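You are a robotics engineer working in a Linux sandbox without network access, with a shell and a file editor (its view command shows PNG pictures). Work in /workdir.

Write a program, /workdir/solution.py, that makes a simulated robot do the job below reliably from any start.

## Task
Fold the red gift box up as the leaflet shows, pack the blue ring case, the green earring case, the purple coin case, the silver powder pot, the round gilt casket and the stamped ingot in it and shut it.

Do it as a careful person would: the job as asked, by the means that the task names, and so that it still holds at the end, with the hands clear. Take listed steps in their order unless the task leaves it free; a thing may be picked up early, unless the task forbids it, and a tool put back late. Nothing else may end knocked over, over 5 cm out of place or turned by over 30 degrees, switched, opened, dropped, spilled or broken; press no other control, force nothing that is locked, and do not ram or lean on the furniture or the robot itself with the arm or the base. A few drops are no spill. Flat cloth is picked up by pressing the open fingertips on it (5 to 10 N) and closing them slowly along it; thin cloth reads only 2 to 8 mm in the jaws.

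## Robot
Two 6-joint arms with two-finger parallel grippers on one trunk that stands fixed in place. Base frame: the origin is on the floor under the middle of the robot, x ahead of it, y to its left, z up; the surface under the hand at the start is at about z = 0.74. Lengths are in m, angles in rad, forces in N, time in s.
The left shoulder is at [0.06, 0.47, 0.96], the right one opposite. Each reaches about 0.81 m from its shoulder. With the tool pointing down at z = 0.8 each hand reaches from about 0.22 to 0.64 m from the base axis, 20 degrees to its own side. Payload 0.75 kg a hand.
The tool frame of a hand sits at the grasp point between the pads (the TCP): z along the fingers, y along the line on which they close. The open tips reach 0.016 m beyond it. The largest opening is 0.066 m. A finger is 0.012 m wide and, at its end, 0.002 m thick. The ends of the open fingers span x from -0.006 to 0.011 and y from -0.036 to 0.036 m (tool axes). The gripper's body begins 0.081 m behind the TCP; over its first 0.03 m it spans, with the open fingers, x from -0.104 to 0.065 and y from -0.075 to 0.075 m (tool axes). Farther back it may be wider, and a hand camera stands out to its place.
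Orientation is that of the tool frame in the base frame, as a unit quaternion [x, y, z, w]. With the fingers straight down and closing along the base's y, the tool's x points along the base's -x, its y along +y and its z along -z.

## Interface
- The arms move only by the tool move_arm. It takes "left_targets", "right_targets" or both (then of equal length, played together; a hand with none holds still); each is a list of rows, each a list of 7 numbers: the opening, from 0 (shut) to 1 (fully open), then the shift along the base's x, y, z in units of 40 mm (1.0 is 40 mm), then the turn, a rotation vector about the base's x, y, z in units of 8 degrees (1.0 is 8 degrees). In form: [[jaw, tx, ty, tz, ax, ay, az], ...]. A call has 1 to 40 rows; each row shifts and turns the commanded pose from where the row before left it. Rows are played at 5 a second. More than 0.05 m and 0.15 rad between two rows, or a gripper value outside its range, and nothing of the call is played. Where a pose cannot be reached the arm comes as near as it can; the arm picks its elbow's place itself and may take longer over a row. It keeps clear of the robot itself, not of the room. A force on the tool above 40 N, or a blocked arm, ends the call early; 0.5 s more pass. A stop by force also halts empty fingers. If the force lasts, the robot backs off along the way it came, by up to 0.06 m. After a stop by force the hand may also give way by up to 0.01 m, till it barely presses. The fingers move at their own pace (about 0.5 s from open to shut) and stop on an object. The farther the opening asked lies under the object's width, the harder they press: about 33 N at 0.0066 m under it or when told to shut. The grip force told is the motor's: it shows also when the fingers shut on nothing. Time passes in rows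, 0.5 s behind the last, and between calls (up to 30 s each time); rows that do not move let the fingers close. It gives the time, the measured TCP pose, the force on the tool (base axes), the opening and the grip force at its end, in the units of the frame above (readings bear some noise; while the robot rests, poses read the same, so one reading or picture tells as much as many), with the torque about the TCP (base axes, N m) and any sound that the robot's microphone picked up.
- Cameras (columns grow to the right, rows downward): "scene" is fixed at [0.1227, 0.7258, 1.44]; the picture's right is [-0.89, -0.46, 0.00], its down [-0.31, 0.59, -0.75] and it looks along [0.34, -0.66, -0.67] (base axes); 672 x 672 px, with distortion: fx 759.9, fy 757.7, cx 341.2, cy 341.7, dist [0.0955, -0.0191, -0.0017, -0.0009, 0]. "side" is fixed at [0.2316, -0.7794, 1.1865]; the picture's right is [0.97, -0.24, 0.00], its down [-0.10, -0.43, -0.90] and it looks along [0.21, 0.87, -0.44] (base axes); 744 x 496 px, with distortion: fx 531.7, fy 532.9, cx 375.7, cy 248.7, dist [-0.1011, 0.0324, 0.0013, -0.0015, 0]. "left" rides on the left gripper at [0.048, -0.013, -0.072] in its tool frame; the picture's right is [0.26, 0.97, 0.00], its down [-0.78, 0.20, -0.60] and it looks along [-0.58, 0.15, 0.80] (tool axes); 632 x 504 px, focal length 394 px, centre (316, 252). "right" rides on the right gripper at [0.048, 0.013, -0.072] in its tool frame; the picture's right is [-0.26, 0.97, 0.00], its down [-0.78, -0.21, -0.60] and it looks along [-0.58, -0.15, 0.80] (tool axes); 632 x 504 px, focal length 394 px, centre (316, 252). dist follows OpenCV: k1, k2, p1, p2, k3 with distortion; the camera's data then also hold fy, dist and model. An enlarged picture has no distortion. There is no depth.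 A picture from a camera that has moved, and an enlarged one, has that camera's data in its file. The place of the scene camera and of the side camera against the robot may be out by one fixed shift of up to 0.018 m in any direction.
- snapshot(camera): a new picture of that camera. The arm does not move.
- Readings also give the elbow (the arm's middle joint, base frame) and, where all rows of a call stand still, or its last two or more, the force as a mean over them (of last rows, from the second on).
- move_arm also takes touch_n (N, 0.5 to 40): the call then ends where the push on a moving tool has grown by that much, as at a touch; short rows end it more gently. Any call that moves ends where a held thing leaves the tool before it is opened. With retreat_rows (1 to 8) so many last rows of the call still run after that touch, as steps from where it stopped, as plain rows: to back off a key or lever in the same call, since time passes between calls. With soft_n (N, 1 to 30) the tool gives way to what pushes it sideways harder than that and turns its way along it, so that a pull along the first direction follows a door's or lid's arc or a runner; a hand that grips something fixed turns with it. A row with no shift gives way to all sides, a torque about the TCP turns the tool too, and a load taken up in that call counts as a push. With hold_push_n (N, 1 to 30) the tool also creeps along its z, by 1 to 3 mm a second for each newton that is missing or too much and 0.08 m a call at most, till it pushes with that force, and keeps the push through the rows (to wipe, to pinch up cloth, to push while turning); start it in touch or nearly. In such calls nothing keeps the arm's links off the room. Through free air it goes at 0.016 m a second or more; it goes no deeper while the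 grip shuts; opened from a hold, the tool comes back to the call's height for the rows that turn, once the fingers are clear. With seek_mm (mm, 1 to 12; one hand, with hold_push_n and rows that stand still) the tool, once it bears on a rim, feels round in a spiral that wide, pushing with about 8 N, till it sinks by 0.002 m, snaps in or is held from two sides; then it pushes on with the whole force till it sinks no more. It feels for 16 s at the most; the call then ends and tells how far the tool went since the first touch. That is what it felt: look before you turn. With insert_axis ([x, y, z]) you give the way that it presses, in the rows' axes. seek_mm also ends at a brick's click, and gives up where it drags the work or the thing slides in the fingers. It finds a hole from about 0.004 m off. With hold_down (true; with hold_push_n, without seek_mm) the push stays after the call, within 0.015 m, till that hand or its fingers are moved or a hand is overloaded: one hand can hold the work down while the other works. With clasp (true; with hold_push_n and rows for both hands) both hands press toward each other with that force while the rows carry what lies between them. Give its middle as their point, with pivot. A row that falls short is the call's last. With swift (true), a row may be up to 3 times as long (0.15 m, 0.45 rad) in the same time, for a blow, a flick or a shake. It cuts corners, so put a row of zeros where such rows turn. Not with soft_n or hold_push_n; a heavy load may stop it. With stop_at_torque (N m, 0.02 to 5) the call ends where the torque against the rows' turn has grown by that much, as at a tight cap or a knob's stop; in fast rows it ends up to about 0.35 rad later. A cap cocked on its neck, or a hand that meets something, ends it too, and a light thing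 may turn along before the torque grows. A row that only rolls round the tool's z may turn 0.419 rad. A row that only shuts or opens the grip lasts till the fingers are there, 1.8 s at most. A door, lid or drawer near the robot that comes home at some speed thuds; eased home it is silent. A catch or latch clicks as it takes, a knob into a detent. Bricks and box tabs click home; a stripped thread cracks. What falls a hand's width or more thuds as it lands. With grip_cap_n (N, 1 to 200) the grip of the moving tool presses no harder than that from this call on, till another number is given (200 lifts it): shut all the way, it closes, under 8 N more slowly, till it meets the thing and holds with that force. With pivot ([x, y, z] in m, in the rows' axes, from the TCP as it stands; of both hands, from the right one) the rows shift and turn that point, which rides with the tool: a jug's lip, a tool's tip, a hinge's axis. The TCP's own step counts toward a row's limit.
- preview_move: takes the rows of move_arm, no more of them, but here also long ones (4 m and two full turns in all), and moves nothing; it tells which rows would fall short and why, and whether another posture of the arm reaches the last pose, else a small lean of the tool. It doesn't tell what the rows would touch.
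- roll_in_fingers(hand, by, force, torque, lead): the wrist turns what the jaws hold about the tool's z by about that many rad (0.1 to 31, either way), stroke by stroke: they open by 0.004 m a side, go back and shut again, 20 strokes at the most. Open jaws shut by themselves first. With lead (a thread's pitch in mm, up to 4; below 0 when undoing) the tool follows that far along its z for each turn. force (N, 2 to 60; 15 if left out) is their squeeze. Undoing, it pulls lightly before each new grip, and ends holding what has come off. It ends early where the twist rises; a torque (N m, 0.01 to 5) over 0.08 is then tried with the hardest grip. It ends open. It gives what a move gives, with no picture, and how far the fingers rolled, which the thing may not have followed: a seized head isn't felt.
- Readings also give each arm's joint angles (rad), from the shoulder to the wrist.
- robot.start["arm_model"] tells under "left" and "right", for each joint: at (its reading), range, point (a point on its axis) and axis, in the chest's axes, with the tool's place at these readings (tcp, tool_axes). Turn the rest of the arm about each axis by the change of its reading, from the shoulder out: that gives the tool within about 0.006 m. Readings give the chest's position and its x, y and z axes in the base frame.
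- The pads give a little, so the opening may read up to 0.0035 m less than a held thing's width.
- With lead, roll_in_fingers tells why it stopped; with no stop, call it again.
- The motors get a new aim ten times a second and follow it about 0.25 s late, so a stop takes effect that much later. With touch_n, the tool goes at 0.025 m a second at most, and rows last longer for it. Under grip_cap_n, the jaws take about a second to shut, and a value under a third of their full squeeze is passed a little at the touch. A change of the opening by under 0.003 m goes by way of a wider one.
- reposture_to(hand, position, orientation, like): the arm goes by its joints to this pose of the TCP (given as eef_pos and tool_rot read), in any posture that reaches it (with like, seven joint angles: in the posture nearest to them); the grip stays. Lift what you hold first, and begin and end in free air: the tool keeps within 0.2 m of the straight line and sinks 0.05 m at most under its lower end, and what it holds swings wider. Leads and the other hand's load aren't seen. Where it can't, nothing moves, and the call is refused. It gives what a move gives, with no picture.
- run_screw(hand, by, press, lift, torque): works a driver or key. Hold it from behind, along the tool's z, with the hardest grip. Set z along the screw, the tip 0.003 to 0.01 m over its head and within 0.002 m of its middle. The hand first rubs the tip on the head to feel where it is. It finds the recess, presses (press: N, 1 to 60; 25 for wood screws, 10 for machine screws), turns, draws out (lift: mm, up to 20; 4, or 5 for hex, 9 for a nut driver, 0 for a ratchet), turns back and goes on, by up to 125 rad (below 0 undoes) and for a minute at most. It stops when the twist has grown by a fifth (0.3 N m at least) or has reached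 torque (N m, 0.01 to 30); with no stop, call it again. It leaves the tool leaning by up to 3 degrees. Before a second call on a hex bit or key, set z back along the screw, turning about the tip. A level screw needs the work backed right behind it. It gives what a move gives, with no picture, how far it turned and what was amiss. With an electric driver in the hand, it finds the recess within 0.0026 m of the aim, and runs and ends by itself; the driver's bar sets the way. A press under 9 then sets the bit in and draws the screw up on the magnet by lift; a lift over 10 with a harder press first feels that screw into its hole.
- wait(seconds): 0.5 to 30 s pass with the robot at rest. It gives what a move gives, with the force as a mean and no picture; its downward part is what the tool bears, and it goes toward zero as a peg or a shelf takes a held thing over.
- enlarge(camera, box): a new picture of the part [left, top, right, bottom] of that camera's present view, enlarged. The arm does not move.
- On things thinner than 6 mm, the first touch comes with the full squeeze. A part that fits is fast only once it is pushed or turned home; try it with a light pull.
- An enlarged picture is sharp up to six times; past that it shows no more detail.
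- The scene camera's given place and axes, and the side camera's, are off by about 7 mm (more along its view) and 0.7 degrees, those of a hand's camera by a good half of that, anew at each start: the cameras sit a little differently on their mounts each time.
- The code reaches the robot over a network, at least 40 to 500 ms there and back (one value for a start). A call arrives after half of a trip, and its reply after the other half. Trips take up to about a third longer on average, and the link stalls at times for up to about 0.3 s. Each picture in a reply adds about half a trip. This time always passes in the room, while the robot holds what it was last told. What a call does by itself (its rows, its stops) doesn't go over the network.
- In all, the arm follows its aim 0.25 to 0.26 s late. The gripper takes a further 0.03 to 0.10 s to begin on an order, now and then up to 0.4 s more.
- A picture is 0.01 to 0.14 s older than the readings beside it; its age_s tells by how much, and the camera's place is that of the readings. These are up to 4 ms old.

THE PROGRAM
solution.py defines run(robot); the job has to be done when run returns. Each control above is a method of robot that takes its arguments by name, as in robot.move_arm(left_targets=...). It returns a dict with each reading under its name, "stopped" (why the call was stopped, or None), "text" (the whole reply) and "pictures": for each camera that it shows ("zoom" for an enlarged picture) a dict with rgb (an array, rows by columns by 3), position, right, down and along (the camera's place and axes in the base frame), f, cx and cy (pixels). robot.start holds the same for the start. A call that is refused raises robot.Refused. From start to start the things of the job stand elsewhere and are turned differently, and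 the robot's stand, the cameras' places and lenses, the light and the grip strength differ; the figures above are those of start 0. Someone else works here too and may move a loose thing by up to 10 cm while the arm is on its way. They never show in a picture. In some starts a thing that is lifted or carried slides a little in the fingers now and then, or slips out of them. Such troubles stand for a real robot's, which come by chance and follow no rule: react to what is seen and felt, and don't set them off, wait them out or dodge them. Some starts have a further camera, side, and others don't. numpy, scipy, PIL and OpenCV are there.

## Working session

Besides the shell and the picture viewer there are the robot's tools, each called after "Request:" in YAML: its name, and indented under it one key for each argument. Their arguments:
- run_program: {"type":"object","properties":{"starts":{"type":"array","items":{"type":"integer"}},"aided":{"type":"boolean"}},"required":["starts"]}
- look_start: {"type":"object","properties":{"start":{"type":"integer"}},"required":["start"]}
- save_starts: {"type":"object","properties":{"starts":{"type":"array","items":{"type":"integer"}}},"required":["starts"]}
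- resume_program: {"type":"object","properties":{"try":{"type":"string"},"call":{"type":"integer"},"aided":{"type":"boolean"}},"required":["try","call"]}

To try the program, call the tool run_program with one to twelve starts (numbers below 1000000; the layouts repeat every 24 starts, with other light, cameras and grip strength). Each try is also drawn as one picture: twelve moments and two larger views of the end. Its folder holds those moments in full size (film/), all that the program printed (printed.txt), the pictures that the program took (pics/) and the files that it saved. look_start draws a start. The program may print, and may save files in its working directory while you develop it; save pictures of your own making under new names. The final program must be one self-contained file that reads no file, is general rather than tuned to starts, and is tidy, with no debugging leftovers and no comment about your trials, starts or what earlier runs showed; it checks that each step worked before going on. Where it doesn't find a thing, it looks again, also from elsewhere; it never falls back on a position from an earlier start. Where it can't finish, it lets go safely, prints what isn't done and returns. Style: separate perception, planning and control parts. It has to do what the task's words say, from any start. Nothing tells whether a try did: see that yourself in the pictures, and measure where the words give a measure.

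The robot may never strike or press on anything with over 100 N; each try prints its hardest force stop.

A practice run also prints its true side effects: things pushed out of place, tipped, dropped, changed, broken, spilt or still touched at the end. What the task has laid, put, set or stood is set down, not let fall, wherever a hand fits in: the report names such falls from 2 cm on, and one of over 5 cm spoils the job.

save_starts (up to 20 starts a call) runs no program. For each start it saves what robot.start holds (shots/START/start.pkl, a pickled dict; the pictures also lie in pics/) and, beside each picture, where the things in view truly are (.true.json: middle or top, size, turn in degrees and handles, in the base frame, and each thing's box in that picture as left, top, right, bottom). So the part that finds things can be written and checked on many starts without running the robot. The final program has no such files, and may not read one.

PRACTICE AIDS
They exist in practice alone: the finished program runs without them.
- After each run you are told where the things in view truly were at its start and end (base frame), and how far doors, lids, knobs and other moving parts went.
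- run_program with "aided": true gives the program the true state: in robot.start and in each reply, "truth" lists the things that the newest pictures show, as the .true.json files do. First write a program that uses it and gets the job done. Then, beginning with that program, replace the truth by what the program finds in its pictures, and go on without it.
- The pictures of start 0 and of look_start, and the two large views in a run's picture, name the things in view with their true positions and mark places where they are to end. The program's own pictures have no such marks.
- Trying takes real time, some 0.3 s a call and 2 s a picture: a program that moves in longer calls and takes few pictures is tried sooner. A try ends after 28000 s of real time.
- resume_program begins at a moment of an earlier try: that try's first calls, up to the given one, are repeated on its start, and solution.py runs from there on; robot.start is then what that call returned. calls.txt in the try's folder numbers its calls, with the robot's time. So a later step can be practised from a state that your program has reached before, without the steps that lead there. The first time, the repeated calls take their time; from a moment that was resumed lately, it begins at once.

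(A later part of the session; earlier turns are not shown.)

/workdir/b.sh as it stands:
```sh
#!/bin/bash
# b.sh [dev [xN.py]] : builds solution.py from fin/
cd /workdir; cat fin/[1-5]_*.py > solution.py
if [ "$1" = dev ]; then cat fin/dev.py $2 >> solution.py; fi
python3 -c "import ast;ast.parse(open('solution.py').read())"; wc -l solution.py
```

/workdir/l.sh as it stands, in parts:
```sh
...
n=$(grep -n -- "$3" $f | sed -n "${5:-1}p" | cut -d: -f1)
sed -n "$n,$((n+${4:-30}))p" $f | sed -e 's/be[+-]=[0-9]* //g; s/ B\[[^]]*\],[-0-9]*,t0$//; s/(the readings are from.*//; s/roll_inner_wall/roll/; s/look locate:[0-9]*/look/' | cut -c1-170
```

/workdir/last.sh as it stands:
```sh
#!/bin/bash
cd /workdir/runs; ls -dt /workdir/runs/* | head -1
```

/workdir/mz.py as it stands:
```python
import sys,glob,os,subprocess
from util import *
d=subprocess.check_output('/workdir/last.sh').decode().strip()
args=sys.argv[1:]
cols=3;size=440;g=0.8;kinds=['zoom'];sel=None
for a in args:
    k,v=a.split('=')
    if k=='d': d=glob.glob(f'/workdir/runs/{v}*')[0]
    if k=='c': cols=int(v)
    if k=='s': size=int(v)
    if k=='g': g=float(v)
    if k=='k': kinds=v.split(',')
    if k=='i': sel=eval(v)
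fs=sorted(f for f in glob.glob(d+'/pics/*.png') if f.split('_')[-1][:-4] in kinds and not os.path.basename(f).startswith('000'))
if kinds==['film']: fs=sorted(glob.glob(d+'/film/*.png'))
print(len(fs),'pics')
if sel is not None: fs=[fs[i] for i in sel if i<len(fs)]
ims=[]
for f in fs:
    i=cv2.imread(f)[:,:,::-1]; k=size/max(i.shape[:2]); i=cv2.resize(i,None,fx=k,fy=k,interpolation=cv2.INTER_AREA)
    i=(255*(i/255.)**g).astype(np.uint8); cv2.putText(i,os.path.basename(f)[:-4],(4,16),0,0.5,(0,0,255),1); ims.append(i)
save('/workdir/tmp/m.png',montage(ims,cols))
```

```bash
cd /workdir && cp -r fin fin_026 && ./b.sh && cp solution.py tmp/sol_026_final.py; for s in 0 2 5 8 11 14 15 16 19 20; do echo "--- $s"; grep -E "^== (end|shut_lid)|   ok|   shut|clicks" runs/026_start$s/log.txt | tr '\n' ';' | sed -e 's/s[+-]=[0-9]* //g; s/fe[+-]=[0-9]* //g' | cut -c1-600; echo; done
```

```text
2288 solution.py
--- 0
   clicks 1;== shut_lid  t=1402;   ok True;   ok True;   shut False;== shut_lid  t=1525;   ok True;   ok True;   shut True;== end t=1643 clicks 1 | back=88 front=89 inner=95 be-=90 flap=85 top=84 B[0.409 -0.006 0.741],-2,t0;

--- 2
   clicks 1;== shut_lid  t=1218;   ok True;   ok False;   shut False;== shut_lid  t=1328;   ok True;   ok False;   shut False;== shut_lid  t=1410;   ok True;   ok True;   shut False;== shut_lid  t=1524;   ok True;   ok True;   shut True;== end t=1634 clicks 1 | back=87 front=89 inner=85 be-=90 flap=85 top=94 B[0.426 -0.003 0.741],-1,t0;

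--- 5
   clicks 1;== shut_lid  t=1188;   ok True;   ok True;   shut False;== shut_lid  t=1303;   ok True;   ok True;   shut True;== end t=1413 clicks 1 | back=87 front=89 inner=87 be-=90 flap=86 top=93 B[0.408 -0.009 0.741],-1,t0;

--- 8
   clicks 1;== shut_lid  t=1240;   ok True;   ok True;   shut False;== shut_lid  t=1358;   ok True;   ok True;   shut True;== end t=1468 clicks 1 | front=89 inner=86 be-=90 flap=86 top=93 B[0.410 -0.023 0.741],-3,t0;

--- 11
   clicks 1;== shut_lid  t=1214;   ok True;   ok True;   shut False;== shut_lid  t=1332;   ok True;   ok True;   shut True;== end t=1451 clicks 1 | back=88 front=89 inner=94 be-=90 flap=85 top=86 B[0.399 -0.008 0.741],-1,t0;

--- 14
   clicks 1;== shut_lid  t=1244;   ok True;   ok False;   shut False;== shut_lid  t=1351;   ok True;   ok True;   shut False;== shut_lid  t=1458;   ok True;   ok True;   shut True;== end t=1565 clicks 1 | front=89 inner=88 be-=90 flap=86 top=92 B[0.413 -0.028 0.741],-2,t0;

--- 15
   clicks 1;== shut_lid  t=1285;   ok True;   ok True;   shut False;== shut_lid  t=1406;   ok True;   ok True;   shut True;== end t=1517 clicks 1 | back=88 front=89 inner=86 be-=89 flap=85 top=93 B[0.414 -0.008 0.741],-2,t0;

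--- 16
   clicks 1;== shut_lid  t=1171;   ok True;   ok True;   shut False;== shut_lid  t=1289;   ok True;   ok True;   shut True;== end t=1401 clicks 1 | back=87 front=89 inner=96 be-=90 flap=85 top=83 B[0.418 -0.005 0.741],-1,t0;

--- 19
   clicks 1;== shut_lid  t=1249;   ok True;   ok True;   shut False;== shut_lid  t=1368;   ok False;   shut False;== shut_lid  t=1442;   ok True;   ok False;== end t=1629 clicks 1 | front=89 inner=86 flap=55 top=93 B[0.414 -0.130 0.741],-11,t0;

--- 20
   clicks 1;== shut_lid  t=1258;   ok True;   ok True;   shut False;== shut_lid  t=1394;   ok True;   ok True;   shut True;== end t=1518 clicks 1 | back=88 front=89 inner=89 be-=90 flap=85 top=90 B[0.410 -0.021 0.741],-1,t0;
```

View /workdir/runs/026_start0/film.png

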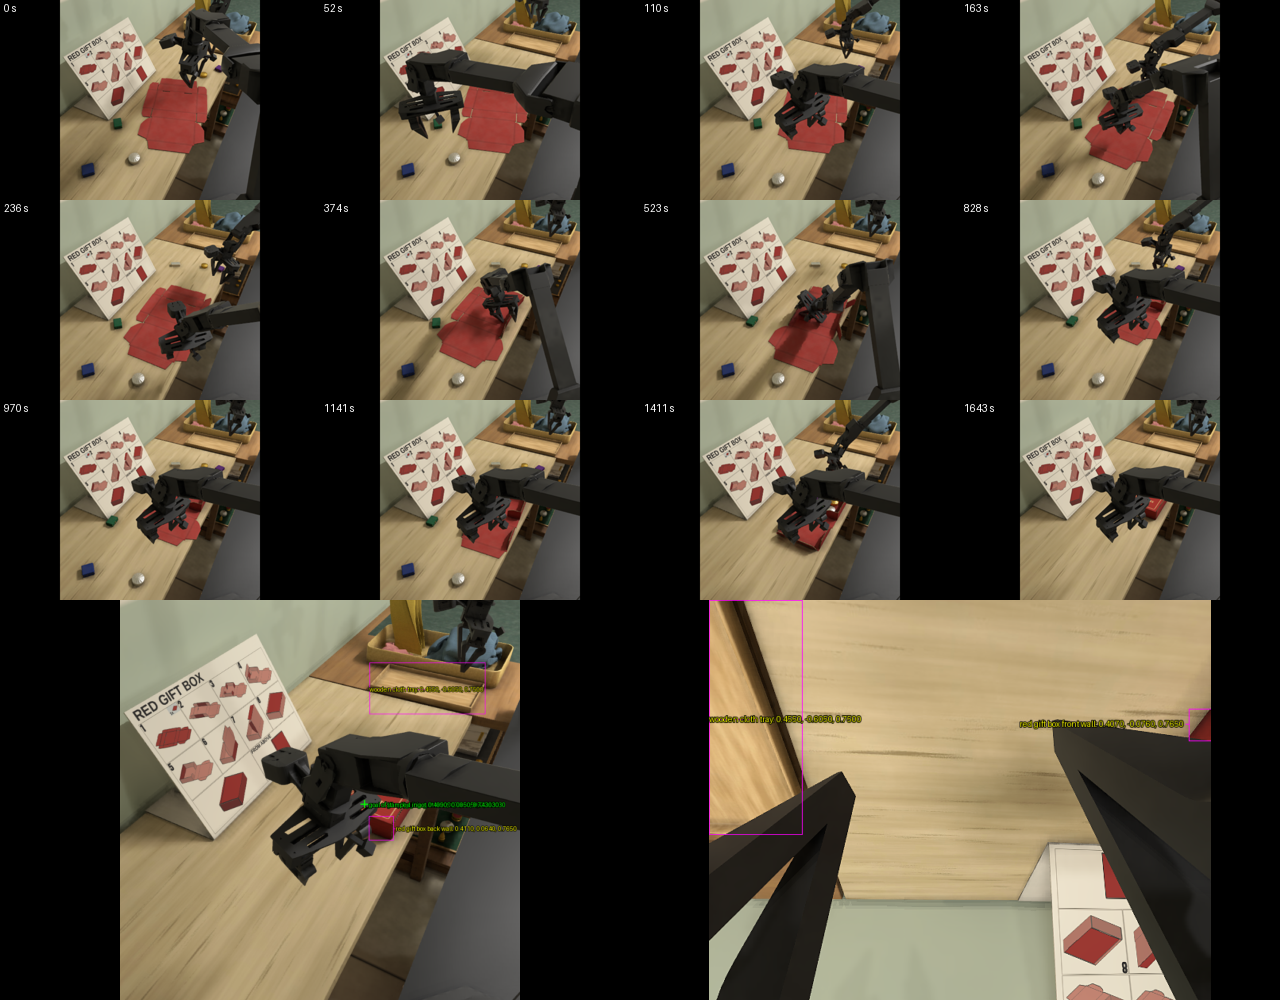

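```bash
cd /workdir && F='s/s[+-]=[0-9]* //g; s/fe[+-]=[0-9]* //g; s/be[+-]=[0-9]* //g; s/front=89 //g; s/inner=[0-9]* //g; s/top=[0-9]* //g'; awk '/^== shut /{p=1} p' runs/026_start5/log.txt | sed -e "$F" | cut -c1-170
```

```text
== shut  t=1183
== shut_lid  t=1188
#556 look locate:1583 r ok 178/225 m26,1 0.9s B[0.4095 -0.0019 -0.8] front=94 flap=68 w+=96 w-=89 | B[0.407 -0.004 0.741],-1,t0
#558 hold_down:1601 r at[1 -65 49] e[1.5 -1.0 -2.5] F[-6 -5 9] o0.0 | B[0.407 -0.004 0.741],-1,t0
#559 hold_down:1603 r at[2 -63 49] e[0.5 1.5 -0.3] F[-6 -5 16] o0.0 | front=90 B[0.407 -0.004 0.741],-1,t0
== lift_lid  t=1199
#561 look locate:1577 l ok 80/90 m0,0 0.5s B[0.4095 -0.0020 -0.8] front=94 flap=68 w+=96 w-=89 | front=90 w-=90 flap=68 B[0.407 -0.004 0.741],-1,t0
#563 lift_lid:1963 l at[-15 251 22] e[4.7 -0.9 1.6] F[-1 4 3] o2.8 | front=91 w-=90 flap=71 B[0.407 -0.004 0.741],-1,t0
#564 lift_lid:1964 l at[-19 238 80] e[0.9 0.5 1.2] F[10 -6 -4] o2.3 | front=90 w-=90 lid=2 flap=62 B[0.407 -0.004 0.741],0,t0
#565 lift_lid:1965 l at[-19 245 139] e[1.1 -0.2 1.3] F[0 -1 -6] o65.8 | front=90 flap=62 B[0.407 -0.004 0.741],0,t0
#566 zoom | front=90 flap=62 B[0.407 -0.004 0.741],0,t0
== push_lid_over  t=1214
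#568 push_lid_over:1984 l at[-1 203 34] e[-0.7 -1.3 1.1] F[-7 3 5] o65.8 | front=90 flap=62 w+=96 B[0.407 -0.003 0.741],0,t0
#569 push_lid_over:1984 l at[1 195 53] e[0.6 -0.4 0.7] F[-0 1 -7] o65.8 | front=90 flap=62 w+=96 B[0.407 -0.003 0.741],0,t0
#570 push_lid_over:1984 l at[1 186 72] e[0.9 0.1 0.3] F[1 0 -7] o65.8 | front=90 lid=2 flap=62 w+=96 B[0.407 -0.003 0.741],0,t0
#571 push_lid_over:1984 l at[-1 177 92] e[-0.5 -0.1 -0.5] F[-0 1 -8] o65.8 | front=90 lid=4 flap=62 w+=96 B[0.407 -0.003 0.741],0,t0
#572 push_lid_over:1984 l at[-1 167 110] e[-1.2 1.1 -1.4] F[-1 1 -7] o65.8 | front=90 lid=6 flap=62 w+=96 B[0.407 -0.003 0.741],0,t0
#573 push_lid_over:1984 l at[1 151 126] e[0.9 0.8 -0.7] F[0 2 -7] o65.8 | front=90 lid=8 flap=62 w+=96 B[0.407 -0.003 0.741],0,t0
#574 push_lid_over:1984 l at[0 136 142] e[0.3 0.1 -0.0] F[1 1 -8] o65.8 | front=90 lid=9 flap=62 w+=96 B[0.407 -0.003 0.742],0,t0
#575 push_lid_over:1984 l at[0 118 152] e[0.3 0.4 -0.3] F[-6 4 1] o65.8 | front=90 lid=9 flap=62 w+=96 B[0.407 -0.003 0.741],0,t0
#576 push_lid_over:1984 l at[1 97 158] e[0.8 0.7 -4.2] F[-8 6 2] o65.8 | front=90 lid=9 flap=62 w+=96 B[0.407 -0.003 0.741],0,t0
#577 push_lid_over:1984 l at[-2 75 168] e[-1.8 -0.8 -0.6] F[-7 5 1] o65.8 | front=90 lid=9 flap=62 w+=96 B[0.407 -0.003 0.741],0,t0
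#578 push_lid_over:1984 l at[-1 53 170] e[-1.4 -0.8 0.6] F[-7 6 1] o65.8 | front=90 lid=9 flap=62 w+=96 B[0.407 -0.003 0.741],0,t0
#579 push_lid_over:1984 l at[1 33 170] e[0.7 1.1 -0.7] F[-9 7 1] o65.8 | front=90 lid=10 flap=62 w+=96 B[0.407 -0.003 0.741],0,t0
#580 push_lid_over:1984 l at[2 17 160] e[2.4 0.1 3.7] F[-7 8 4] o65.7 | front=90 lid=22 flap=62 w+=96 B[0.407 -0.003 0.741],0,t0
#581 push_lid_over:1984 l at[0 6 139] e[0.4 -0.6 1.7] F[-7 7 4] o65.8 | front=90 lid=34 flap=62 w+=96 B[0.407 -0.003 0.741],0,t0
#582 push_lid_over:1984 l at[-0 3 132] e[-0.1 -0.6 0.9] F[-6 7 5] o65.7 | front=90 lid=40 flap=62 w+=96 B[0.407 -0.003 0.741],0,t0
#583 push_lid_over:1985 l at[-1 4 122] e[-1.2 -0.4 -1.9] F[2 -0 5] o55.5 | front=90 lid=44 flap=62 w+=96 B[0.407 -0.003 0.741],0,t0
#584 push_lid_over:1985 l at[-1 6 117] e[-1.0 -0.1 -0.3] F[0 1 6] o45.2 | front=90 lid=45 flap=62 w+=96 B[0.407 -0.003 0.741],0,t0
#585 push_lid_over:1985 l at[-1 7 110] e[-1.0 -0.1 -0.2] F[0 0 4] o35.7 | front=90 lid=48 flap=62 w+=96 B[0.407 -0.003 0.741],0,t0
#586 push_lid_over:1985 l at[-0 7 103] e[-0.4 -0.6 -1.1] F[-2 1 5] o25.4 | front=90 lid=52 flap=62 w+=96 B[0.407 -0.003 0.741],0,t0
#587 push_lid_over:1985 l at[0 9 98] e[0.1 -0.2 1.4] F[2 -0 6] o15.4 | front=90 lid=53 flap=62 w+=96 B[0.407 -0.003 0.741],0,t0
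#588 push_lid_over:1985 l at[-1 11 87] e[-0.5 1.5 -3.1] F[-2 2 4] o5.5 | back=90 front=90 lid=58 flap=62 B[0.407 -0.003 0.741],0,t0
#589 push_lid_over:1985 l at[1 12 88] e[0.6 1.2 0.9] F[-8 6 4] o0.0 | back=90 front=90 lid=56 flap=62 B[0.407 -0.003 0.741],0,t0
#590 push_lid_over:1985 l at[2 10 88] e[1.6 -0.5 1.2] F[3 1 4] o0.0 | back=90 front=90 lid=57 flap=62 B[0.407 -0.003 0.741],0,t0
#591 push_lid_over:1985 l at[1 11 87] e[1.0 0.2 -0.1] F[5 -3 1] o0.0 | back=90 front=90 lid=58 flap=62 B[0.407 -0.003 0.741],0,t0
   ok True
#592 zoom | back=90 front=90 lid=58 flap=62 B[0.407 -0.003 0.741],0,t0
== tuck_flap  t=1246
#593 tuck_flap:1994 r at[1 -116 93] e[0.7 -0.1 -1.7] F[7 5 -6] o0.0 | back=90 w-=90 lid=58 flap=62 w+=96 B[0.407 -0.003 0.741],0,t0
#595 tuck_flap:1996 r at[1 -48 93] e[0.7 0.3 -0.8] F[1 2 3] o64.1 | back=90 w-=90 lid=58 flap=64 w+=96 B[0.407 -0.003 0.741],0,t0
#596 tuck_flap:1996 r at[-0 -50 89] e[-0.2 1.0 0.3] F[1 2 5] o64.1 | back=90 w-=90 lid=59 flap=64 w+=96 B[0.407 -0.004 0.741],0,t0
#597 zoom | back=90 w-=90 lid=59 flap=64 w+=96 B[0.407 -0.004 0.741],0,t0
#598 zoom | back=90 w-=90 lid=59 flap=64 w+=96 B[0.407 -0.004 0.741],0,t0
#600 tuck_flap:2000 l at[1 72 40] e[0.6 0.4 -0.2] F[-8 7 4] o0.0 | back=90 lid=58 flap=64 B[0.407 -0.004 0.741],0,t0
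#600 tuck_flap:2000 r at[-1 -54 106] e[-0.9 -0.1 1.9] F[-8 -11 -0] o64.0 | back=90 lid=58 flap=64 B[0.407 -0.004 0.741],0,t0
#601 tuck_flap:2003 l at[1 72 40] e[0.6 0.3 -0.2] F[-6 5 4] o0.0 | back=90 lid=60 flap=64 B[0.407 -0.004 0.741],0,t0
#601 tuck_flap:2003 r at[0 -50 100] e[0.0 -1.8 -1.2] F[10 15 -1] o50.1 | back=90 lid=60 flap=64 B[0.407 -0.004 0.741],0,t0
#602 tuck_flap:2003 l at[1 72 40] e[1.0 -0.2 -0.1] F[-9 4 3] o0.0 | back=90 lid=60 flap=69 B[0.407 -0.004 0.741],0,t0
#602 tuck_flap:2003 r at[0 -43 99] e[0.3 -1.1 -0.9] F[10 14 -1] o39.4 | back=90 lid=60 flap=69 B[0.407 -0.004 0.741],0,t0
#603 tuck_flap:2003 l at[-1 72 39] e[-1.0 0.7 -1.1] F[9 -4 -5] o0.0 | back=90 lid=61 flap=78 B[0.407 -0.004 0.741],0,t0
#603 tuck_flap:2003 r at[0 -42 95] e[0.4 0.4 0.5] F[9 11 -0] o38.0 | back=90 lid=61 flap=78 B[0.407 -0.004 0.741],0,t0
#604 tuck_flap:2003 l at[0 72 40] e[0.3 0.0 -0.1] F[-1 0 -5] o0.0 | back=90 lid=64 flap=85 B[0.407 -0.004 0.741],0,t0
#604 tuck_flap:2003 r at[0 -43 89] e[0.4 0.1 -0.3] F[6 7 -3] o35.8 | back=90 lid=64 flap=85 B[0.407 -0.004 0.741],0,t0
#605 tuck_flap:2003 l at[-0 74 39] e[-0.0 1.8 -1.1] F[6 -3 -6] o0.0 | back=88 lid=69 flap=85 B[0.407 -0.004 0.741],0,t0
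#605 tuck_flap:2003 r at[2 -44 84] e[1.6 -0.8 -0.3] F[8 8 -4] o34.2 | back=88 lid=69 flap=85 B[0.407 -0.004 0.741],0,t0
#606 tuck_flap:2003 l at[0 73 39] e[0.3 1.0 -1.0] F[-9 7 4] o0.0 | back=89 lid=70 flap=94 B[0.407 -0.004 0.741],0,t0
#606 tuck_flap:2003 r at[1 -44 81] e[1.4 -0.9 0.8] F[9 7 -2] o31.5 | back=89 lid=70 flap=94 B[0.407 -0.004 0.741],0,t0
#607 tuck_flap:2003 l at[1 71 41] e[1.2 -0.4 0.7] F[-3 4 0] o0.0 | back=90 lid=70 flap=106 B[0.407 -0.004 0.741],-1,t0
#607 tuck_flap:2003 r at[1 -43 76] e[1.2 -0.8 0.7] F[9 5 -3] o29.2 | back=90 lid=70 flap=106 B[0.407 -0.004 0.741],-1,t0
#608 tuck_flap:2003 l at[2 71 41] e[1.6 -0.5 1.0] F[7 -3 -5] o0.0 | back=90 lid=71 flap=106 B[0.407 -0.004 0.741],-1,t0
#608 tuck_flap:2003 r at[1 -44 75] e[0.9 -1.6 -1.2] F[3 0 1] o29.2 | back=90 lid=71 flap=106 B[0.407 -0.004 0.741],-1,t0
#609 tuck_flap:2003 l at[-0 73 39] e[-0.3 1.4 -0.7] F[8 -2 -6] o0.0 | back=88 lid=72 flap=105 B[0.407 -0.004 0.741],-1,t0
#609 tuck_flap:2003 r at[1 -43 77] e[0.6 -0.2 0.9] F[-6 -8 2] o29.1 | back=88 lid=72 flap=105 B[0.407 -0.004 0.741],-1,t0
#610 tuck_flap:2003 l at[-0 73 39] e[-0.1 1.6 -1.2] F[-10 9 4] o0.0 | back=87 lid=72 flap=106 B[0.408 -0.005 0.741],-1,t0
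#610 tuck_flap:2003 r at[-0 -42 77] e[-0.5 1.0 1.5] F[3 -0 4] o29.1 | back=87 lid=72 flap=106 B[0.408 -0.005 0.741],-1,t0
#611 zoom | back=87 lid=72 flap=106 B[0.408 -0.005 0.741],-1,t0
#612 zoom | back=87 lid=72 flap=106 B[0.408 -0.005 0.741],-1,t0
#613 tuck_flap:2004 l at[-0 72 39] e[-0.1 0.5 -0.9] F[3 1 0] o0.0 | back=88 lid=74 flap=107 B[0.408 -0.005 0.741],-1,t0
#613 tuck_flap:2004 r at[-0 -43 71] e[-0.3 0.7 0.8] F[1 -1 5] o29.2 | back=88 lid=74 flap=107 B[0.408 -0.005 0.741],-1,t0
#614 tuck_flap:2004 l at[-0 72 39] e[-0.2 0.2 -0.9] F[10 -2 -8] o0.0 | back=89 lid=77 flap=108 B[0.408 -0.005 0.741],-1,t0
#614 tuck_flap:2004 r at[-0 -44 65] e[-0.3 0.4 -0.2] F[2 -1 4] o29.3 | back=89 lid=77 flap=108 B[0.408 -0.005 0.741],-1,t0
#615 zoom | back=89 lid=77 flap=108 B[0.408 -0.005 0.741],-1,t0
#616 zoom | back=89 lid=77 flap=108 B[0.408 -0.005 0.741],-1,t0
#617 tuck_flap:2008 r at[-1 -62 65] e[-1.4 2.7 0.1] F[-7 -8 1] o62.1 | back=90 lid=76 flap=68 B[0.408 -0.005 0.741],-1,t0
#617 tuck_flap:2008 l at[-1 92 41] e[-0.9 -0.2 -2.7] F[8 -5 -8] o0.0 | back=90 lid=76 flap=68 B[0.408 -0.005 0.741],-1,t0
#618 tuck_flap:2009 r at[-1 -62 61] e[-0.7 2.7 1.9] F[-6 -6 2] o61.9 | back=90 lid=78 flap=68 B[0.408 -0.005 0.741],-1,t0
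#619 tuck_flap:2009 r at[0 -63 53] e[0.1 2.7 0.7] F[-8 -9 5] o61.9 | back=90 lid=83 flap=51 B[0.408 -0.005 0.741],-1,t0
#620 tuck_flap:2009 r at[1 -63 49] e[1.0 3.5 3.0] F[-7 -8 7] o62.0 | back=90 lid=85 flap=36 B[0.408 -0.005 0.741],-1,t0
#621 tuck_flap:2009 r at[1 -64 48] e[0.8 3.4 4.9] F[-1 2 12] o62.3 | back=90 lid=86 flap=28 B[0.408 -0.005 0.741],-1,t0
#622 tuck_flap:2009 r at[1 -64 47] e[0.8 3.4 4.6] F[0 4 14] o62.3 | back=91 lid=86 flap=28 B[0.408 -0.005 0.741],-1,t0
#623 tuck_flap:2009 r at[0 -65 47] e[0.1 2.5 4.4] F[-3 0 15] o63.1 | back=91 lid=86 flap=27 B[0.408 -0.005 0.741],-1,t0
#624 tuck_flap:2009 r at[0 -65 47] e[0.1 2.6 4.3] F[4 6 18] o63.1 | back=91 lid=86 flap=27 B[0.408 -0.005 0.741],-1,t0
#625 tuck_flap:2009 r at[0 -65 47] e[0.0 -0.2 -0.1] F[3 6 17] o63.1 | back=91 front=90 lid=86 flap=27 B[0.408 -0.005 0.741],-1,t0
   ok True
#626 zoom | back=91 front=90 lid=86 flap=27 B[0.408 -0.005 0.741],-1,t0
#627 shut_lid:2024 l at[-1 182 101] e[1.2 -0.3 -1.5] F[8 -4 -6] o0.0 | front=90 lid=86 flap=27 w+=96 B[0.408 -0.006 0.741],-1,t0
#628 shut_lid:2025 r at[1 -116 146] e[0.7 -0.9 -3.0] F[9 9 -2] o61.8 | back=50 w-=90 lid=50 flap=49 w+=96 B[0.408 -0.006 0.741],-1,t0
#630 zoom | back=50 w-=90 lid=50 flap=49 B[0.408 -0.006 0.741],-1,t0
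#631 zoom | back=50 w-=90 lid=50 flap=49 B[0.408 -0.006 0.741],-1,t0
== lid_is_shut  t=1294
#633 look locate:1583 r ok 195/275 m17,3 54/75 1.7s B[0.4104 -0.0035 -1.4] front=94 back=52 lid=47 flap=51 w+=96 w-=89 | w-=90 flap=49 B[0.408 -0.006 0.741],-1,t0
   shut False
== shut_lid  t=1303
#636 look locate:1583 r ok 178/240 m18,2 0.6s B[0.4102 -0.0032 -1.4] front=94 back=51 lid=49 flap=50 w+=96 w-=90 | w-=90 flap=49 B[0.408 -0.006 0.741],-1,t0
#638 hold_down:1601 r at[2 -65 49] e[2.1 -0.6 -2.5] F[-6 -5 8] o0.1 | B[0.408 -0.006 0.741],-1,t0
#639 hold_down:1603 r at[3 -63 49] e[0.6 1.3 -0.2] F[-7 -5 14] o0.1 | front=90 B[0.408 -0.006 0.741],-1,t0
== push_lid_over  t=1315
#641 push_lid_over:1984 l at[-1 70 161] e[-1.3 -0.7 0.4] F[-7 5 2] o65.8 | front=90 lid=50 flap=49 w+=96 B[0.408 -0.006 0.741],-1,t0
#642 push_lid_over:1984 l at[-1 48 159] e[-0.6 -0.1 1.9] F[-9 5 2] o65.7 | front=90 lid=54 flap=49 w+=96 B[0.408 -0.006 0.741],-1,t0
#643 push_lid_over:1984 l at[0 26 153] e[0.2 0.8 0.7] F[-8 7 1] o65.8 | front=90 lid=57 flap=49 w+=96 B[0.408 -0.006 0.741],-1,t0
#644 push_lid_over:1984 l at[0 8 148] e[0.1 -0.2 4.1] F[-9 9 5] o65.9 | front=90 lid=59 flap=49 w+=95 B[0.408 -0.006 0.741],-1,t0
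#645 push_lid_over:1984 l at[3 3 145] e[2.8 -0.9 14.8] F[-12 15 17] o65.0 | front=90 lid=59 flap=49 w+=94 B[0.409 -0.007 0.741],-2,t0
#646 push_lid_over:1985 l at[3 3 133] e[2.9 -1.6 9.3] F[0 -0 12] o54.5 | front=90 lid=59 flap=49 w+=93 B[0.409 -0.007 0.741],-2,t0
#647 push_lid_over:1985 l at[3 8 121] e[2.9 2.2 3.5] F[-1 -0 10] o45.6 | front=90 lid=60 flap=49 w+=93 B[0.409 -0.007 0.741],-2,t0
#648 push_lid_over:1985 l at[2 8 113] e[1.9 1.0 2.3] F[3 -0 9] o34.7 | front=90 lid=60 flap=49 w+=93 B[0.409 -0.007 0.741],-2,t0
#649 push_lid_over:1985 l at[0 9 106] e[0.3 1.0 2.6] F[3 -0 7] o25.7 | front=90 lid=61 flap=49 w+=93 B[0.409 -0.007 0.741],-2,t0
#650 push_lid_over:1985 l at[-0 9 100] e[-0.2 -0.4 2.7] F[2 -1 6] o15.0 | front=90 lid=63 flap=49 w+=93 B[0.409 -0.007 0.741],-2,t0
#651 push_lid_over:1985 l at[-1 9 92] e[-0.8 -0.5 2.1] F[-0 1 7] o3.8 | back=83 front=90 lid=64 flap=49 B[0.409 -0.007 0.741],-2,t0
#652 push_lid_over:1985 l at[-2 11 84] e[-1.8 0.6 -2.4] F[2 -1 3] o0.0 | back=83 front=90 lid=67 flap=49 B[0.409 -0.007 0.741],-2,t0
#653 push_lid_over:1985 l at[-1 11 86] e[-1.2 0.3 -1.2] F[-2 1 -4] o0.0 | back=83 front=90 lid=67 flap=49 B[0.409 -0.007 0.741],-2,t0
#654 push_lid_over:1985 l at[0 10 87] e[0.1 -0.8 0.6] F[-0 -0 -4] o0.0 | back=83 front=90 lid=66 flap=49 B[0.409 -0.007 0.741],-2,t0
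   ok True
#655 zoom | back=83 front=90 lid=66 flap=49 B[0.409 -0.007 0.741],-2,t0
== tuck_flap  t=1334
#656 tuck_flap:1994 r at[3 -116 95] e[2.6 0.3 0.4] F[8 6 -7] o0.1 | back=83 w-=90 lid=66 flap=49 w+=95 B[0.409 -0.007 0.741],-2,t0
#658 tuck_flap:1996 r at[1 -48 94] e[0.6 0.6 0.6] F[1 1 3] o63.7 | back=83 w-=90 lid=65 flap=49 w+=95 B[0.409 -0.007 0.741],-2,t0
#659 tuck_flap:1996 r at[0 -50 89] e[0.3 1.1 0.8] F[2 2 5] o63.7 | back=83 w-=90 lid=67 flap=49 w+=95 B[0.409 -0.007 0.741],-2,t0
#660 tuck_flap:1996 r at[-0 -53 88] e[-0.4 -1.2 -0.7] F[-8 -7 0] o63.7 | back=84 w-=90 lid=68 flap=49 w+=95 B[0.409 -0.007 0.741],-2,t0
#661 tuck_flap:1996 r at[1 -51 88] e[0.6 0.9 -0.9] F[9 9 -3] o63.7 | back=83 w-=90 lid=67 flap=49 w+=95 B[0.409 -0.007 0.741],-2,t0
#662 tuck_flap:1996 r at[-2 -52 87] e[-1.7 -0.4 -1.1] F[9 9 -4] o63.7 | back=84 w-=90 lid=68 flap=49 w+=95 B[0.409 -0.007 0.741],-2,t0
#663 zoom | back=84 w-=90 lid=68 flap=49 w+=95 B[0.409 -0.007 0.741],-2,t0
#664 zoom | back=84 w-=90 lid=68 flap=49 w+=95 B[0.409 -0.007 0.741],-2,t0
#666 tuck_flap:2000 l at[3 75 39] e[2.6 2.8 -0.9] F[-7 7 3] o0.0 | back=84 lid=64 flap=49 B[0.409 -0.007 0.741],-2,t0
#666 tuck_flap:2000 r at[0 -53 107] e[0.4 0.7 3.5] F[-8 -12 -0] o63.7 | back=84 lid=64 flap=49 B[0.409 -0.007 0.741],-2,t0
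#667 tuck_flap:2003 l at[2 74 39] e[2.4 2.3 -0.9] F[-6 5 4] o0.0 | back=85 lid=64 flap=49 B[0.409 -0.007 0.741],-2,t0
#667 tuck_flap:2003 r at[2 -49 107] e[1.5 -0.0 3.0] F[-10 -13 -0] o52.2 | back=85 lid=64 flap=49 B[0.409 -0.007 0.741],-2,t0
#668 tuck_flap:2003 l at[2 73 39] e[1.6 1.3 -0.9] F[-6 5 3] o0.0 | back=86 lid=64 flap=49 B[0.409 -0.007 0.741],-2,t0
#668 tuck_flap:2003 r at[-1 -44 104] e[-1.2 -0.1 0.3] F[-10 -15 -1] o42.0 | back=86 lid=64 flap=49 B[0.409 -0.007 0.741],-2,t0
#669 tuck_flap:2003 l at[-1 71 40] e[-1.4 -0.7 0.2] F[-5 5 3] o0.0 | back=87 lid=67 flap=58 B[0.409 -0.009 0.741],-1,t0
#669 tuck_flap:2003 r at[1 -45 95] e[0.7 -1.3 -3.6] F[9 12 -2] o40.7 | back=87 lid=67 flap=58 B[0.409 -0.009 0.741],-1,t0
#670 tuck_flap:2003 l at[-2 72 38] e[-2.1 0.6 -1.9] F[9 -3 -7] o0.0 | back=84 lid=70 flap=64 B[0.409 -0.009 0.741],-1,t0
#670 tuck_flap:2003 r at[1 -44 95] e[0.8 -0.1 -0.3] F[11 13 -1] o39.1 | back=84 lid=70 flap=64 B[0.409 -0.009 0.741],-1,t0
#671 tuck_flap:2003 l at[0 72 40] e[0.4 0.3 0.1] F[-0 1 -2] o0.0 | back=84 lid=70 flap=75 B[0.409 -0.009 0.741],-1,t0
#671 tuck_flap:2003 r at[1 -44 90] e[0.9 -0.2 -0.6] F[10 11 -1] o37.0 | back=84 lid=70 flap=75 B[0.409 -0.009 0.741],-1,t0
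#672 tuck_flap:2003 l at[2 72 41] e[2.1 0.3 0.9] F[1 2 1] o0.0 | back=84 lid=71 flap=82 B[0.409 -0.009 0.741],-1,t0
#672 tuck_flap:2003 r at[0 -45 87] e[0.5 -1.0 -0.4] F[10 9 -2] o35.0 | back=84 lid=71 flap=82 B[0.409 -0.009 0.741],-1,t0
#673 tuck_flap:2003 l at[1 72 41] e[1.2 0.3 0.9] F[8 -2 1] o0.0 | back=85 lid=73 flap=92 B[0.409 -0.009 0.741],-1,t0
#673 tuck_flap:2003 r at[0 -44 83] e[0.4 -0.5 0.5] F[9 8 -3] o32.8 | back=85 lid=73 flap=92 B[0.409 -0.009 0.741],-1,t0
#674 tuck_flap:2003 l at[-2 72 40] e[-1.7 -0.0 0.1] F[-7 7 3] o0.0 | back=85 lid=75 flap=100 B[0.409 -0.009 0.741],-1,t0
#674 tuck_flap:2003 r at[2 -45 78] e[1.7 -2.0 -0.2] F[5 4 -3] o29.0 | back=85 lid=75 flap=100 B[0.409 -0.009 0.741],-1,t0
#675 tuck_flap:2003 l at[1 72 41] e[1.4 0.0 0.6] F[-5 5 4] o0.0 | back=85 lid=75 flap=106 B[0.409 -0.009 0.741],-1,t0
#675 tuck_flap:2003 r at[1 -43 78] e[1.4 -0.4 2.1] F[1 -2 5] o27.1 | back=85 lid=75 flap=106 B[0.409 -0.009 0.741],-1,t0
#676 tuck_flap:2003 l at[-3 72 38] e[-3.2 -0.0 -1.5] F[1 1 4] o0.0 | back=85 lid=75 flap=108 B[0.408 -0.009 0.741],-1,t0
#676 tuck_flap:2003 r at[0 -43 75] e[0.4 -0.0 -0.4] F[0 -3 4] o28.0 | back=85 lid=75 flap=108 B[0.408 -0.009 0.741],-1,t0
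#677 tuck_flap:2003 l at[-0 72 39] e[-0.2 0.4 -1.4] F[-1 2 -4] o0.0 | back=85 lid=75 flap=109 B[0.408 -0.009 0.741],-1,t0
#677 tuck_flap:2003 r at[-0 -41 77] e[-0.2 1.1 1.1] F[-8 -8 2] o28.1 | back=85 lid=75 flap=109 B[0.408 -0.009 0.741],-1,t0
#678 tuck_flap:2003 l at[0 72 40] e[0.3 0.4 -0.2] F[8 -4 -7] o0.0 | back=85 lid=76 flap=108 B[0.408 -0.009 0.741],-1,t0
#678 tuck_flap:2003 r at[-0 -43 75] e[-0.3 -0.5 -1.1] F[6 3 -3] o27.6 | back=85 lid=76 flap=108 B[0.408 -0.009 0.741],-1,t0
#679 zoom | back=85 lid=76 flap=108 B[0.408 -0.009 0.741],-1,t0
#680 zoom | back=85 lid=76 flap=107 B[0.408 -0.009 0.741],-1,t0
#681 tuck_flap:2004 l at[0 72 40] e[0.2 0.5 0.1] F[8 -3 -2] o0.0 | back=86 lid=78 flap=111 B[0.408 -0.008 0.741],-1,t0
#681 tuck_flap:2004 r at[-0 -42 70] e[-0.1 1.8 -0.1] F[2 -1 5] o28.5 | back=86 lid=78 flap=111 B[0.408 -0.008 0.741],-1,t0
#682 tuck_flap:2004 l at[0 72 41] e[0.2 -0.1 0.8] F[-6 6 0] o0.0 | back=86 lid=79 flap=111 B[0.408 -0.008 0.741],-1,t0
#682 tuck_flap:2004 r at[-0 -44 66] e[-0.1 0.5 0.5] F[2 -0 5] o27.7 | back=86 lid=79 flap=111 B[0.408 -0.008 0.741],-1,t0
#683 zoom | back=86 lid=79 flap=111 B[0.408 -0.008 0.741],-1,t0
#684 zoom | back=86 lid=79 flap=111 B[0.408 -0.008 0.741],-1,t0
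#685 tuck_flap:2008 r at[0 -61 68] e[0.3 3.5 2.6] F[-7 -7 2] o62.1 | back=86 lid=79 flap=92 B[0.408 -0.009 0.741],-1,t0
#685 tuck_flap:2008 l at[-1 94 44] e[-0.9 2.0 -2.1] F[9 -5 -7] o0.0 | back=86 lid=79 flap=92 B[0.408 -0.009 0.741],-1,t0
#686 tuck_flap:2009 r at[0 -63 62] e[0.5 2.5 2.7] F[-8 -8 4] o62.1 | back=86 lid=82 flap=92 B[0.408 -0.009 0.741],-1,t0
#687 tuck_flap:2009 r at[1 -65 52] e[0.8 0.7 -0.2] F[-8 -8 4] o61.8 | back=87 lid=87 flap=91 B[0.408 -0.009 0.741],-1,t0
#688 tuck_flap:2009 r at[0 -66 46] e[0.1 0.7 0.1] F[-8 -9 3] o61.6 | back=87 lid=91 flap=89 B[0.408 -0.009 0.741],-1,t0
#689 tuck_flap:2009 r at[0 -67 43] e[0.1 0.6 0.7] F[-1 0 4] o62.0 | back=87 lid=92 flap=87 B[0.408 -0.009 0.741],-1,t0
#690 tuck_flap:2009 r at[0 -67 42] e[0.3 0.0 -0.8] F[-1 0 3] o62.3 | back=87 lid=92 flap=87 B[0.408 -0.009 0.741],-1,t0
   ok True
#691 zoom | back=87 lid=92 flap=87 B[0.408 -0.009 0.741],-1,t0
#692 shut_lid:2024 l at[-2 183 103] e[-0.3 -0.5 -1.3] F[8 -3 -6] o0.0 | lid=93 flap=87 w+=94 B[0.408 -0.009 0.741],-1,t0
#693 shut_lid:2025 r at[1 -117 141] e[0.5 -0.5 -3.4] F[9 9 -2] o61.7 | back=87 lid=93 flap=86 B[0.408 -0.009 0.741],-1,t0
#695 zoom | back=87 flap=86 B[0.408 -0.009 0.741],-1,t0
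#696 zoom | back=87 flap=86 B[0.408 -0.009 0.741],-1,t0
== lid_is_shut  t=1384
#698 look locate:1583 r ok 154/216 m8,0 47/76 2.0s B[0.4117 -0.0060 -1.4] front=94 back=89 lid=92 flap=62 w+=96 w-=90 | w-=89 lid=93 flap=86 B[0.408 -0.009 0.741],-1,t0
   shut True
The box is folded, packed and shut.
#701 zoom | back=87 flap=86 B[0.408 -0.009 0.741],-1,t0
#702 zoom | back=87 flap=86 B[0.408 -0.009 0.741],-1,t0
== end t=1413 clicks 1 | back=87 flap=86 B[0.408 -0.009 0.741],-1,t0
```

```bash
cd /workdir && python3 mz.py d=026_start5 k=zoom c=6 s=300 2>&1 | tail -3; ls runs/026_start5/pics | grep zoom | grep png | wc -l
```

```text
26 pics
26
```

```bash
cd /workdir && grep -n "lid\b\|LID_\|HANDOVER" fin/3_planning.py | head -30; awk '/^def lid_lift_pose/{p=1} /^class Grasp|^# ---- .*thing/{p=0} p' fin/3_planning.py | head -70; grep -n "def key" -A14 fin/3_planning.py; grep -n "def follow" -A36 fin/4_control.py
```

```text
74:        'lid': (0.41, 0.0, 0.012, 0.02, 3.5),
97:    'front': Line((0, -69), (0, -1), 47, 0), 'lid': Line((0, 116), (0, 1), 128, 0),
264:def lid_point(back, lid, along, flap=0, down=0):
265:    """The Y and height of a point on the outside of the lid, so far from its hinge, or of one so far down its flap."""
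266:    wall, cover, face = heading(back), heading(back + lid), heading(back + lid + flap)
270:def under_lid(back, lid, along, gap=WIDE):
271:    """The left hand's lower fingertip is on the lid's outside, so far from its hinge."""
272:    return by_outer_finger(*lid_point(back, lid, along), gap, -52, 1)
275:def on_lid(lid, gap, tilt):
276:    """The right hand's inner fingertip is on top of the lid, near the flap."""
277:    return *lid_point(90, lid, 106), gap, tilt
280:def round_corner(lid, flap):
282:    run, rise = lid_point(90, lid, 128, flap, 23) - lid_point(90, lid, 106)
283:    return on_lid(lid, np.hypot(run, rise), np.degrees(np.arctan2(rise, -run)))
298:LID_ENTRY = [by_outer_finger(y, z, WIDE, -52, 1) for y, z in ((275, 90), (262, 7), (225, 7))]
299:LID_UP = [LID_ENTRY[-1], under_lid(14, 2, 98), under_lid(30, 5, 98), under_lid(50, 9, 98), under_lid(70, 10, 98),
300:          under_lid(88, 14, 98), under_lid(90, 27, 85), under_lid(90, 40, 72)]
301:LID_OVER = [LID_UP[-1], under_lid(90, 48, 70, 36), under_lid(90, 58, 70, 0)]
303:HANDOVER = [(-116, 95, 0, -48), (-44, 146, 64, -25), on_lid(54, 64, -25), on_lid(60.5, 64, -25)]
305:HOME = [TUCK[-1], on_lid(76.5, 46, -22), on_lid(77.5, 62, -14), on_lid(90.5, 62, -12)]
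309:    """The fingers pinch the flap while lid and back wall rise as one to this angle, of top at the most."""
def lid_lift_pose(grip, flap, angle, top, back=0.0):
    """The fingers pinch the flap while lid and back wall rise as one to this angle, of top at the most."""
    tilt = flap - 90 + angle * (top - 12) / top
    y, z = np.array([69, THICK / 2]) + 175 * heading(angle) + (20 + back) * heading(tilt + 90)
    return grip.key(y, z, 0, tilt)


132:    def key(self, y, z, gap, tilt):
133-        """For a line along X: the inner fingertip is at Y and at this height over the table."""
134-        return self.pose((self.line.at[1] - y) * self.line.out[1], gap, tilt, z - THICK)
135-
136-    def astride(self, angle, depth):
137-        """The fingertips are so far down a flap that stands at this angle."""
138-        run, rise = heading(angle) * (self.line.width - depth)
139-        return self.pose(-run, 0, angle - 90, rise - THICK / 2)
140-
141-    def lookout(self):
142-        tips, axes = self.pose(55, WIDE, 0, 105)
143-        return tips + self.homeward * 0.04, axes
144-
145-    def settle(self, tips, inset, gap, tilt):
146-        """Takes the place where the fingertips have come to stand as that of this pose."""
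189:    def follow(self, hand, poses, gaps, most, chunk=2, exact=False, backing=None):
190-        """Leads the fingertips along poses in short calls, making up for their lag under a load of up to most N.
191-
192-        Backing names another hand and the pose in which it is to stand its ground meanwhile.
193-        """
194-        gaps, backing = np.broadcast_to(gaps, len(poses)), backing or {}
195-        for first in [*range(0, len(poses), chunk)] + [len(poses) - 1] * 3 * exact:
196-            steps = {other: other.path([pose]) for other, pose in backing.items()}
197-            steps[hand] = hand.path(poses[first:first + chunk], gap=gaps[first:first + chunk])
198-            before = {each: each.q for each in steps}
199-            if not self.move(steps):
200-                return False
201-            for each in steps:
202-                each.feel(before[each], most)
203-            lags = [np.linalg.norm(each.pose()[0] - pose[0]) for each, pose in {hand: poses[-1], **backing}.items()]
204-            if first + chunk >= len(poses) and max(lags) < 0.0012:
205-                break
206-        return True
207-
208-    def repose(self, hand, pose):
209-        """Sends an arm to a pose by its joints, which also puts its command in step again."""
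210-        q, before = hand.posture(*pose), hand.q
211-        place, axes = forward(hand.name, q)
212-        reply = self.read(self.robot.reposture_to(hand=hand.name, position=place.tolist(), like=np.insert(q, 2, 0).tolist(),
213-                                                  orientation=Rotation.from_matrix(axes).as_quat().tolist()))
214-        if reply['stopped']:
215-            raise Failed(f'the {hand.name} arm has met something on its way')
216-        hand.goal, hand.command, hand.sense, hand.load, hand.slack = q, (place, axes), np.sign(q - before), np.zeros(6), False
217-        hand.bias, hand.in_step = hand.home_bias, True
218-
219-    def park(self, *hands):
220-        away = [hand for hand in hands or self.hands.values() if np.linalg.norm(hand.aimed()[0] - home_pose(hand.name)[0]) > 0.03]
221-        if away:
222-            self.go({hand: hand.travel(*home_pose(hand.name), gap=WIDE) for hand in away})
223-        for hand in hands or self.hands.values():
224-            if hand.in_step and hand.miss() < 0.011:
225-                hand.home_bias = hand.bias
```

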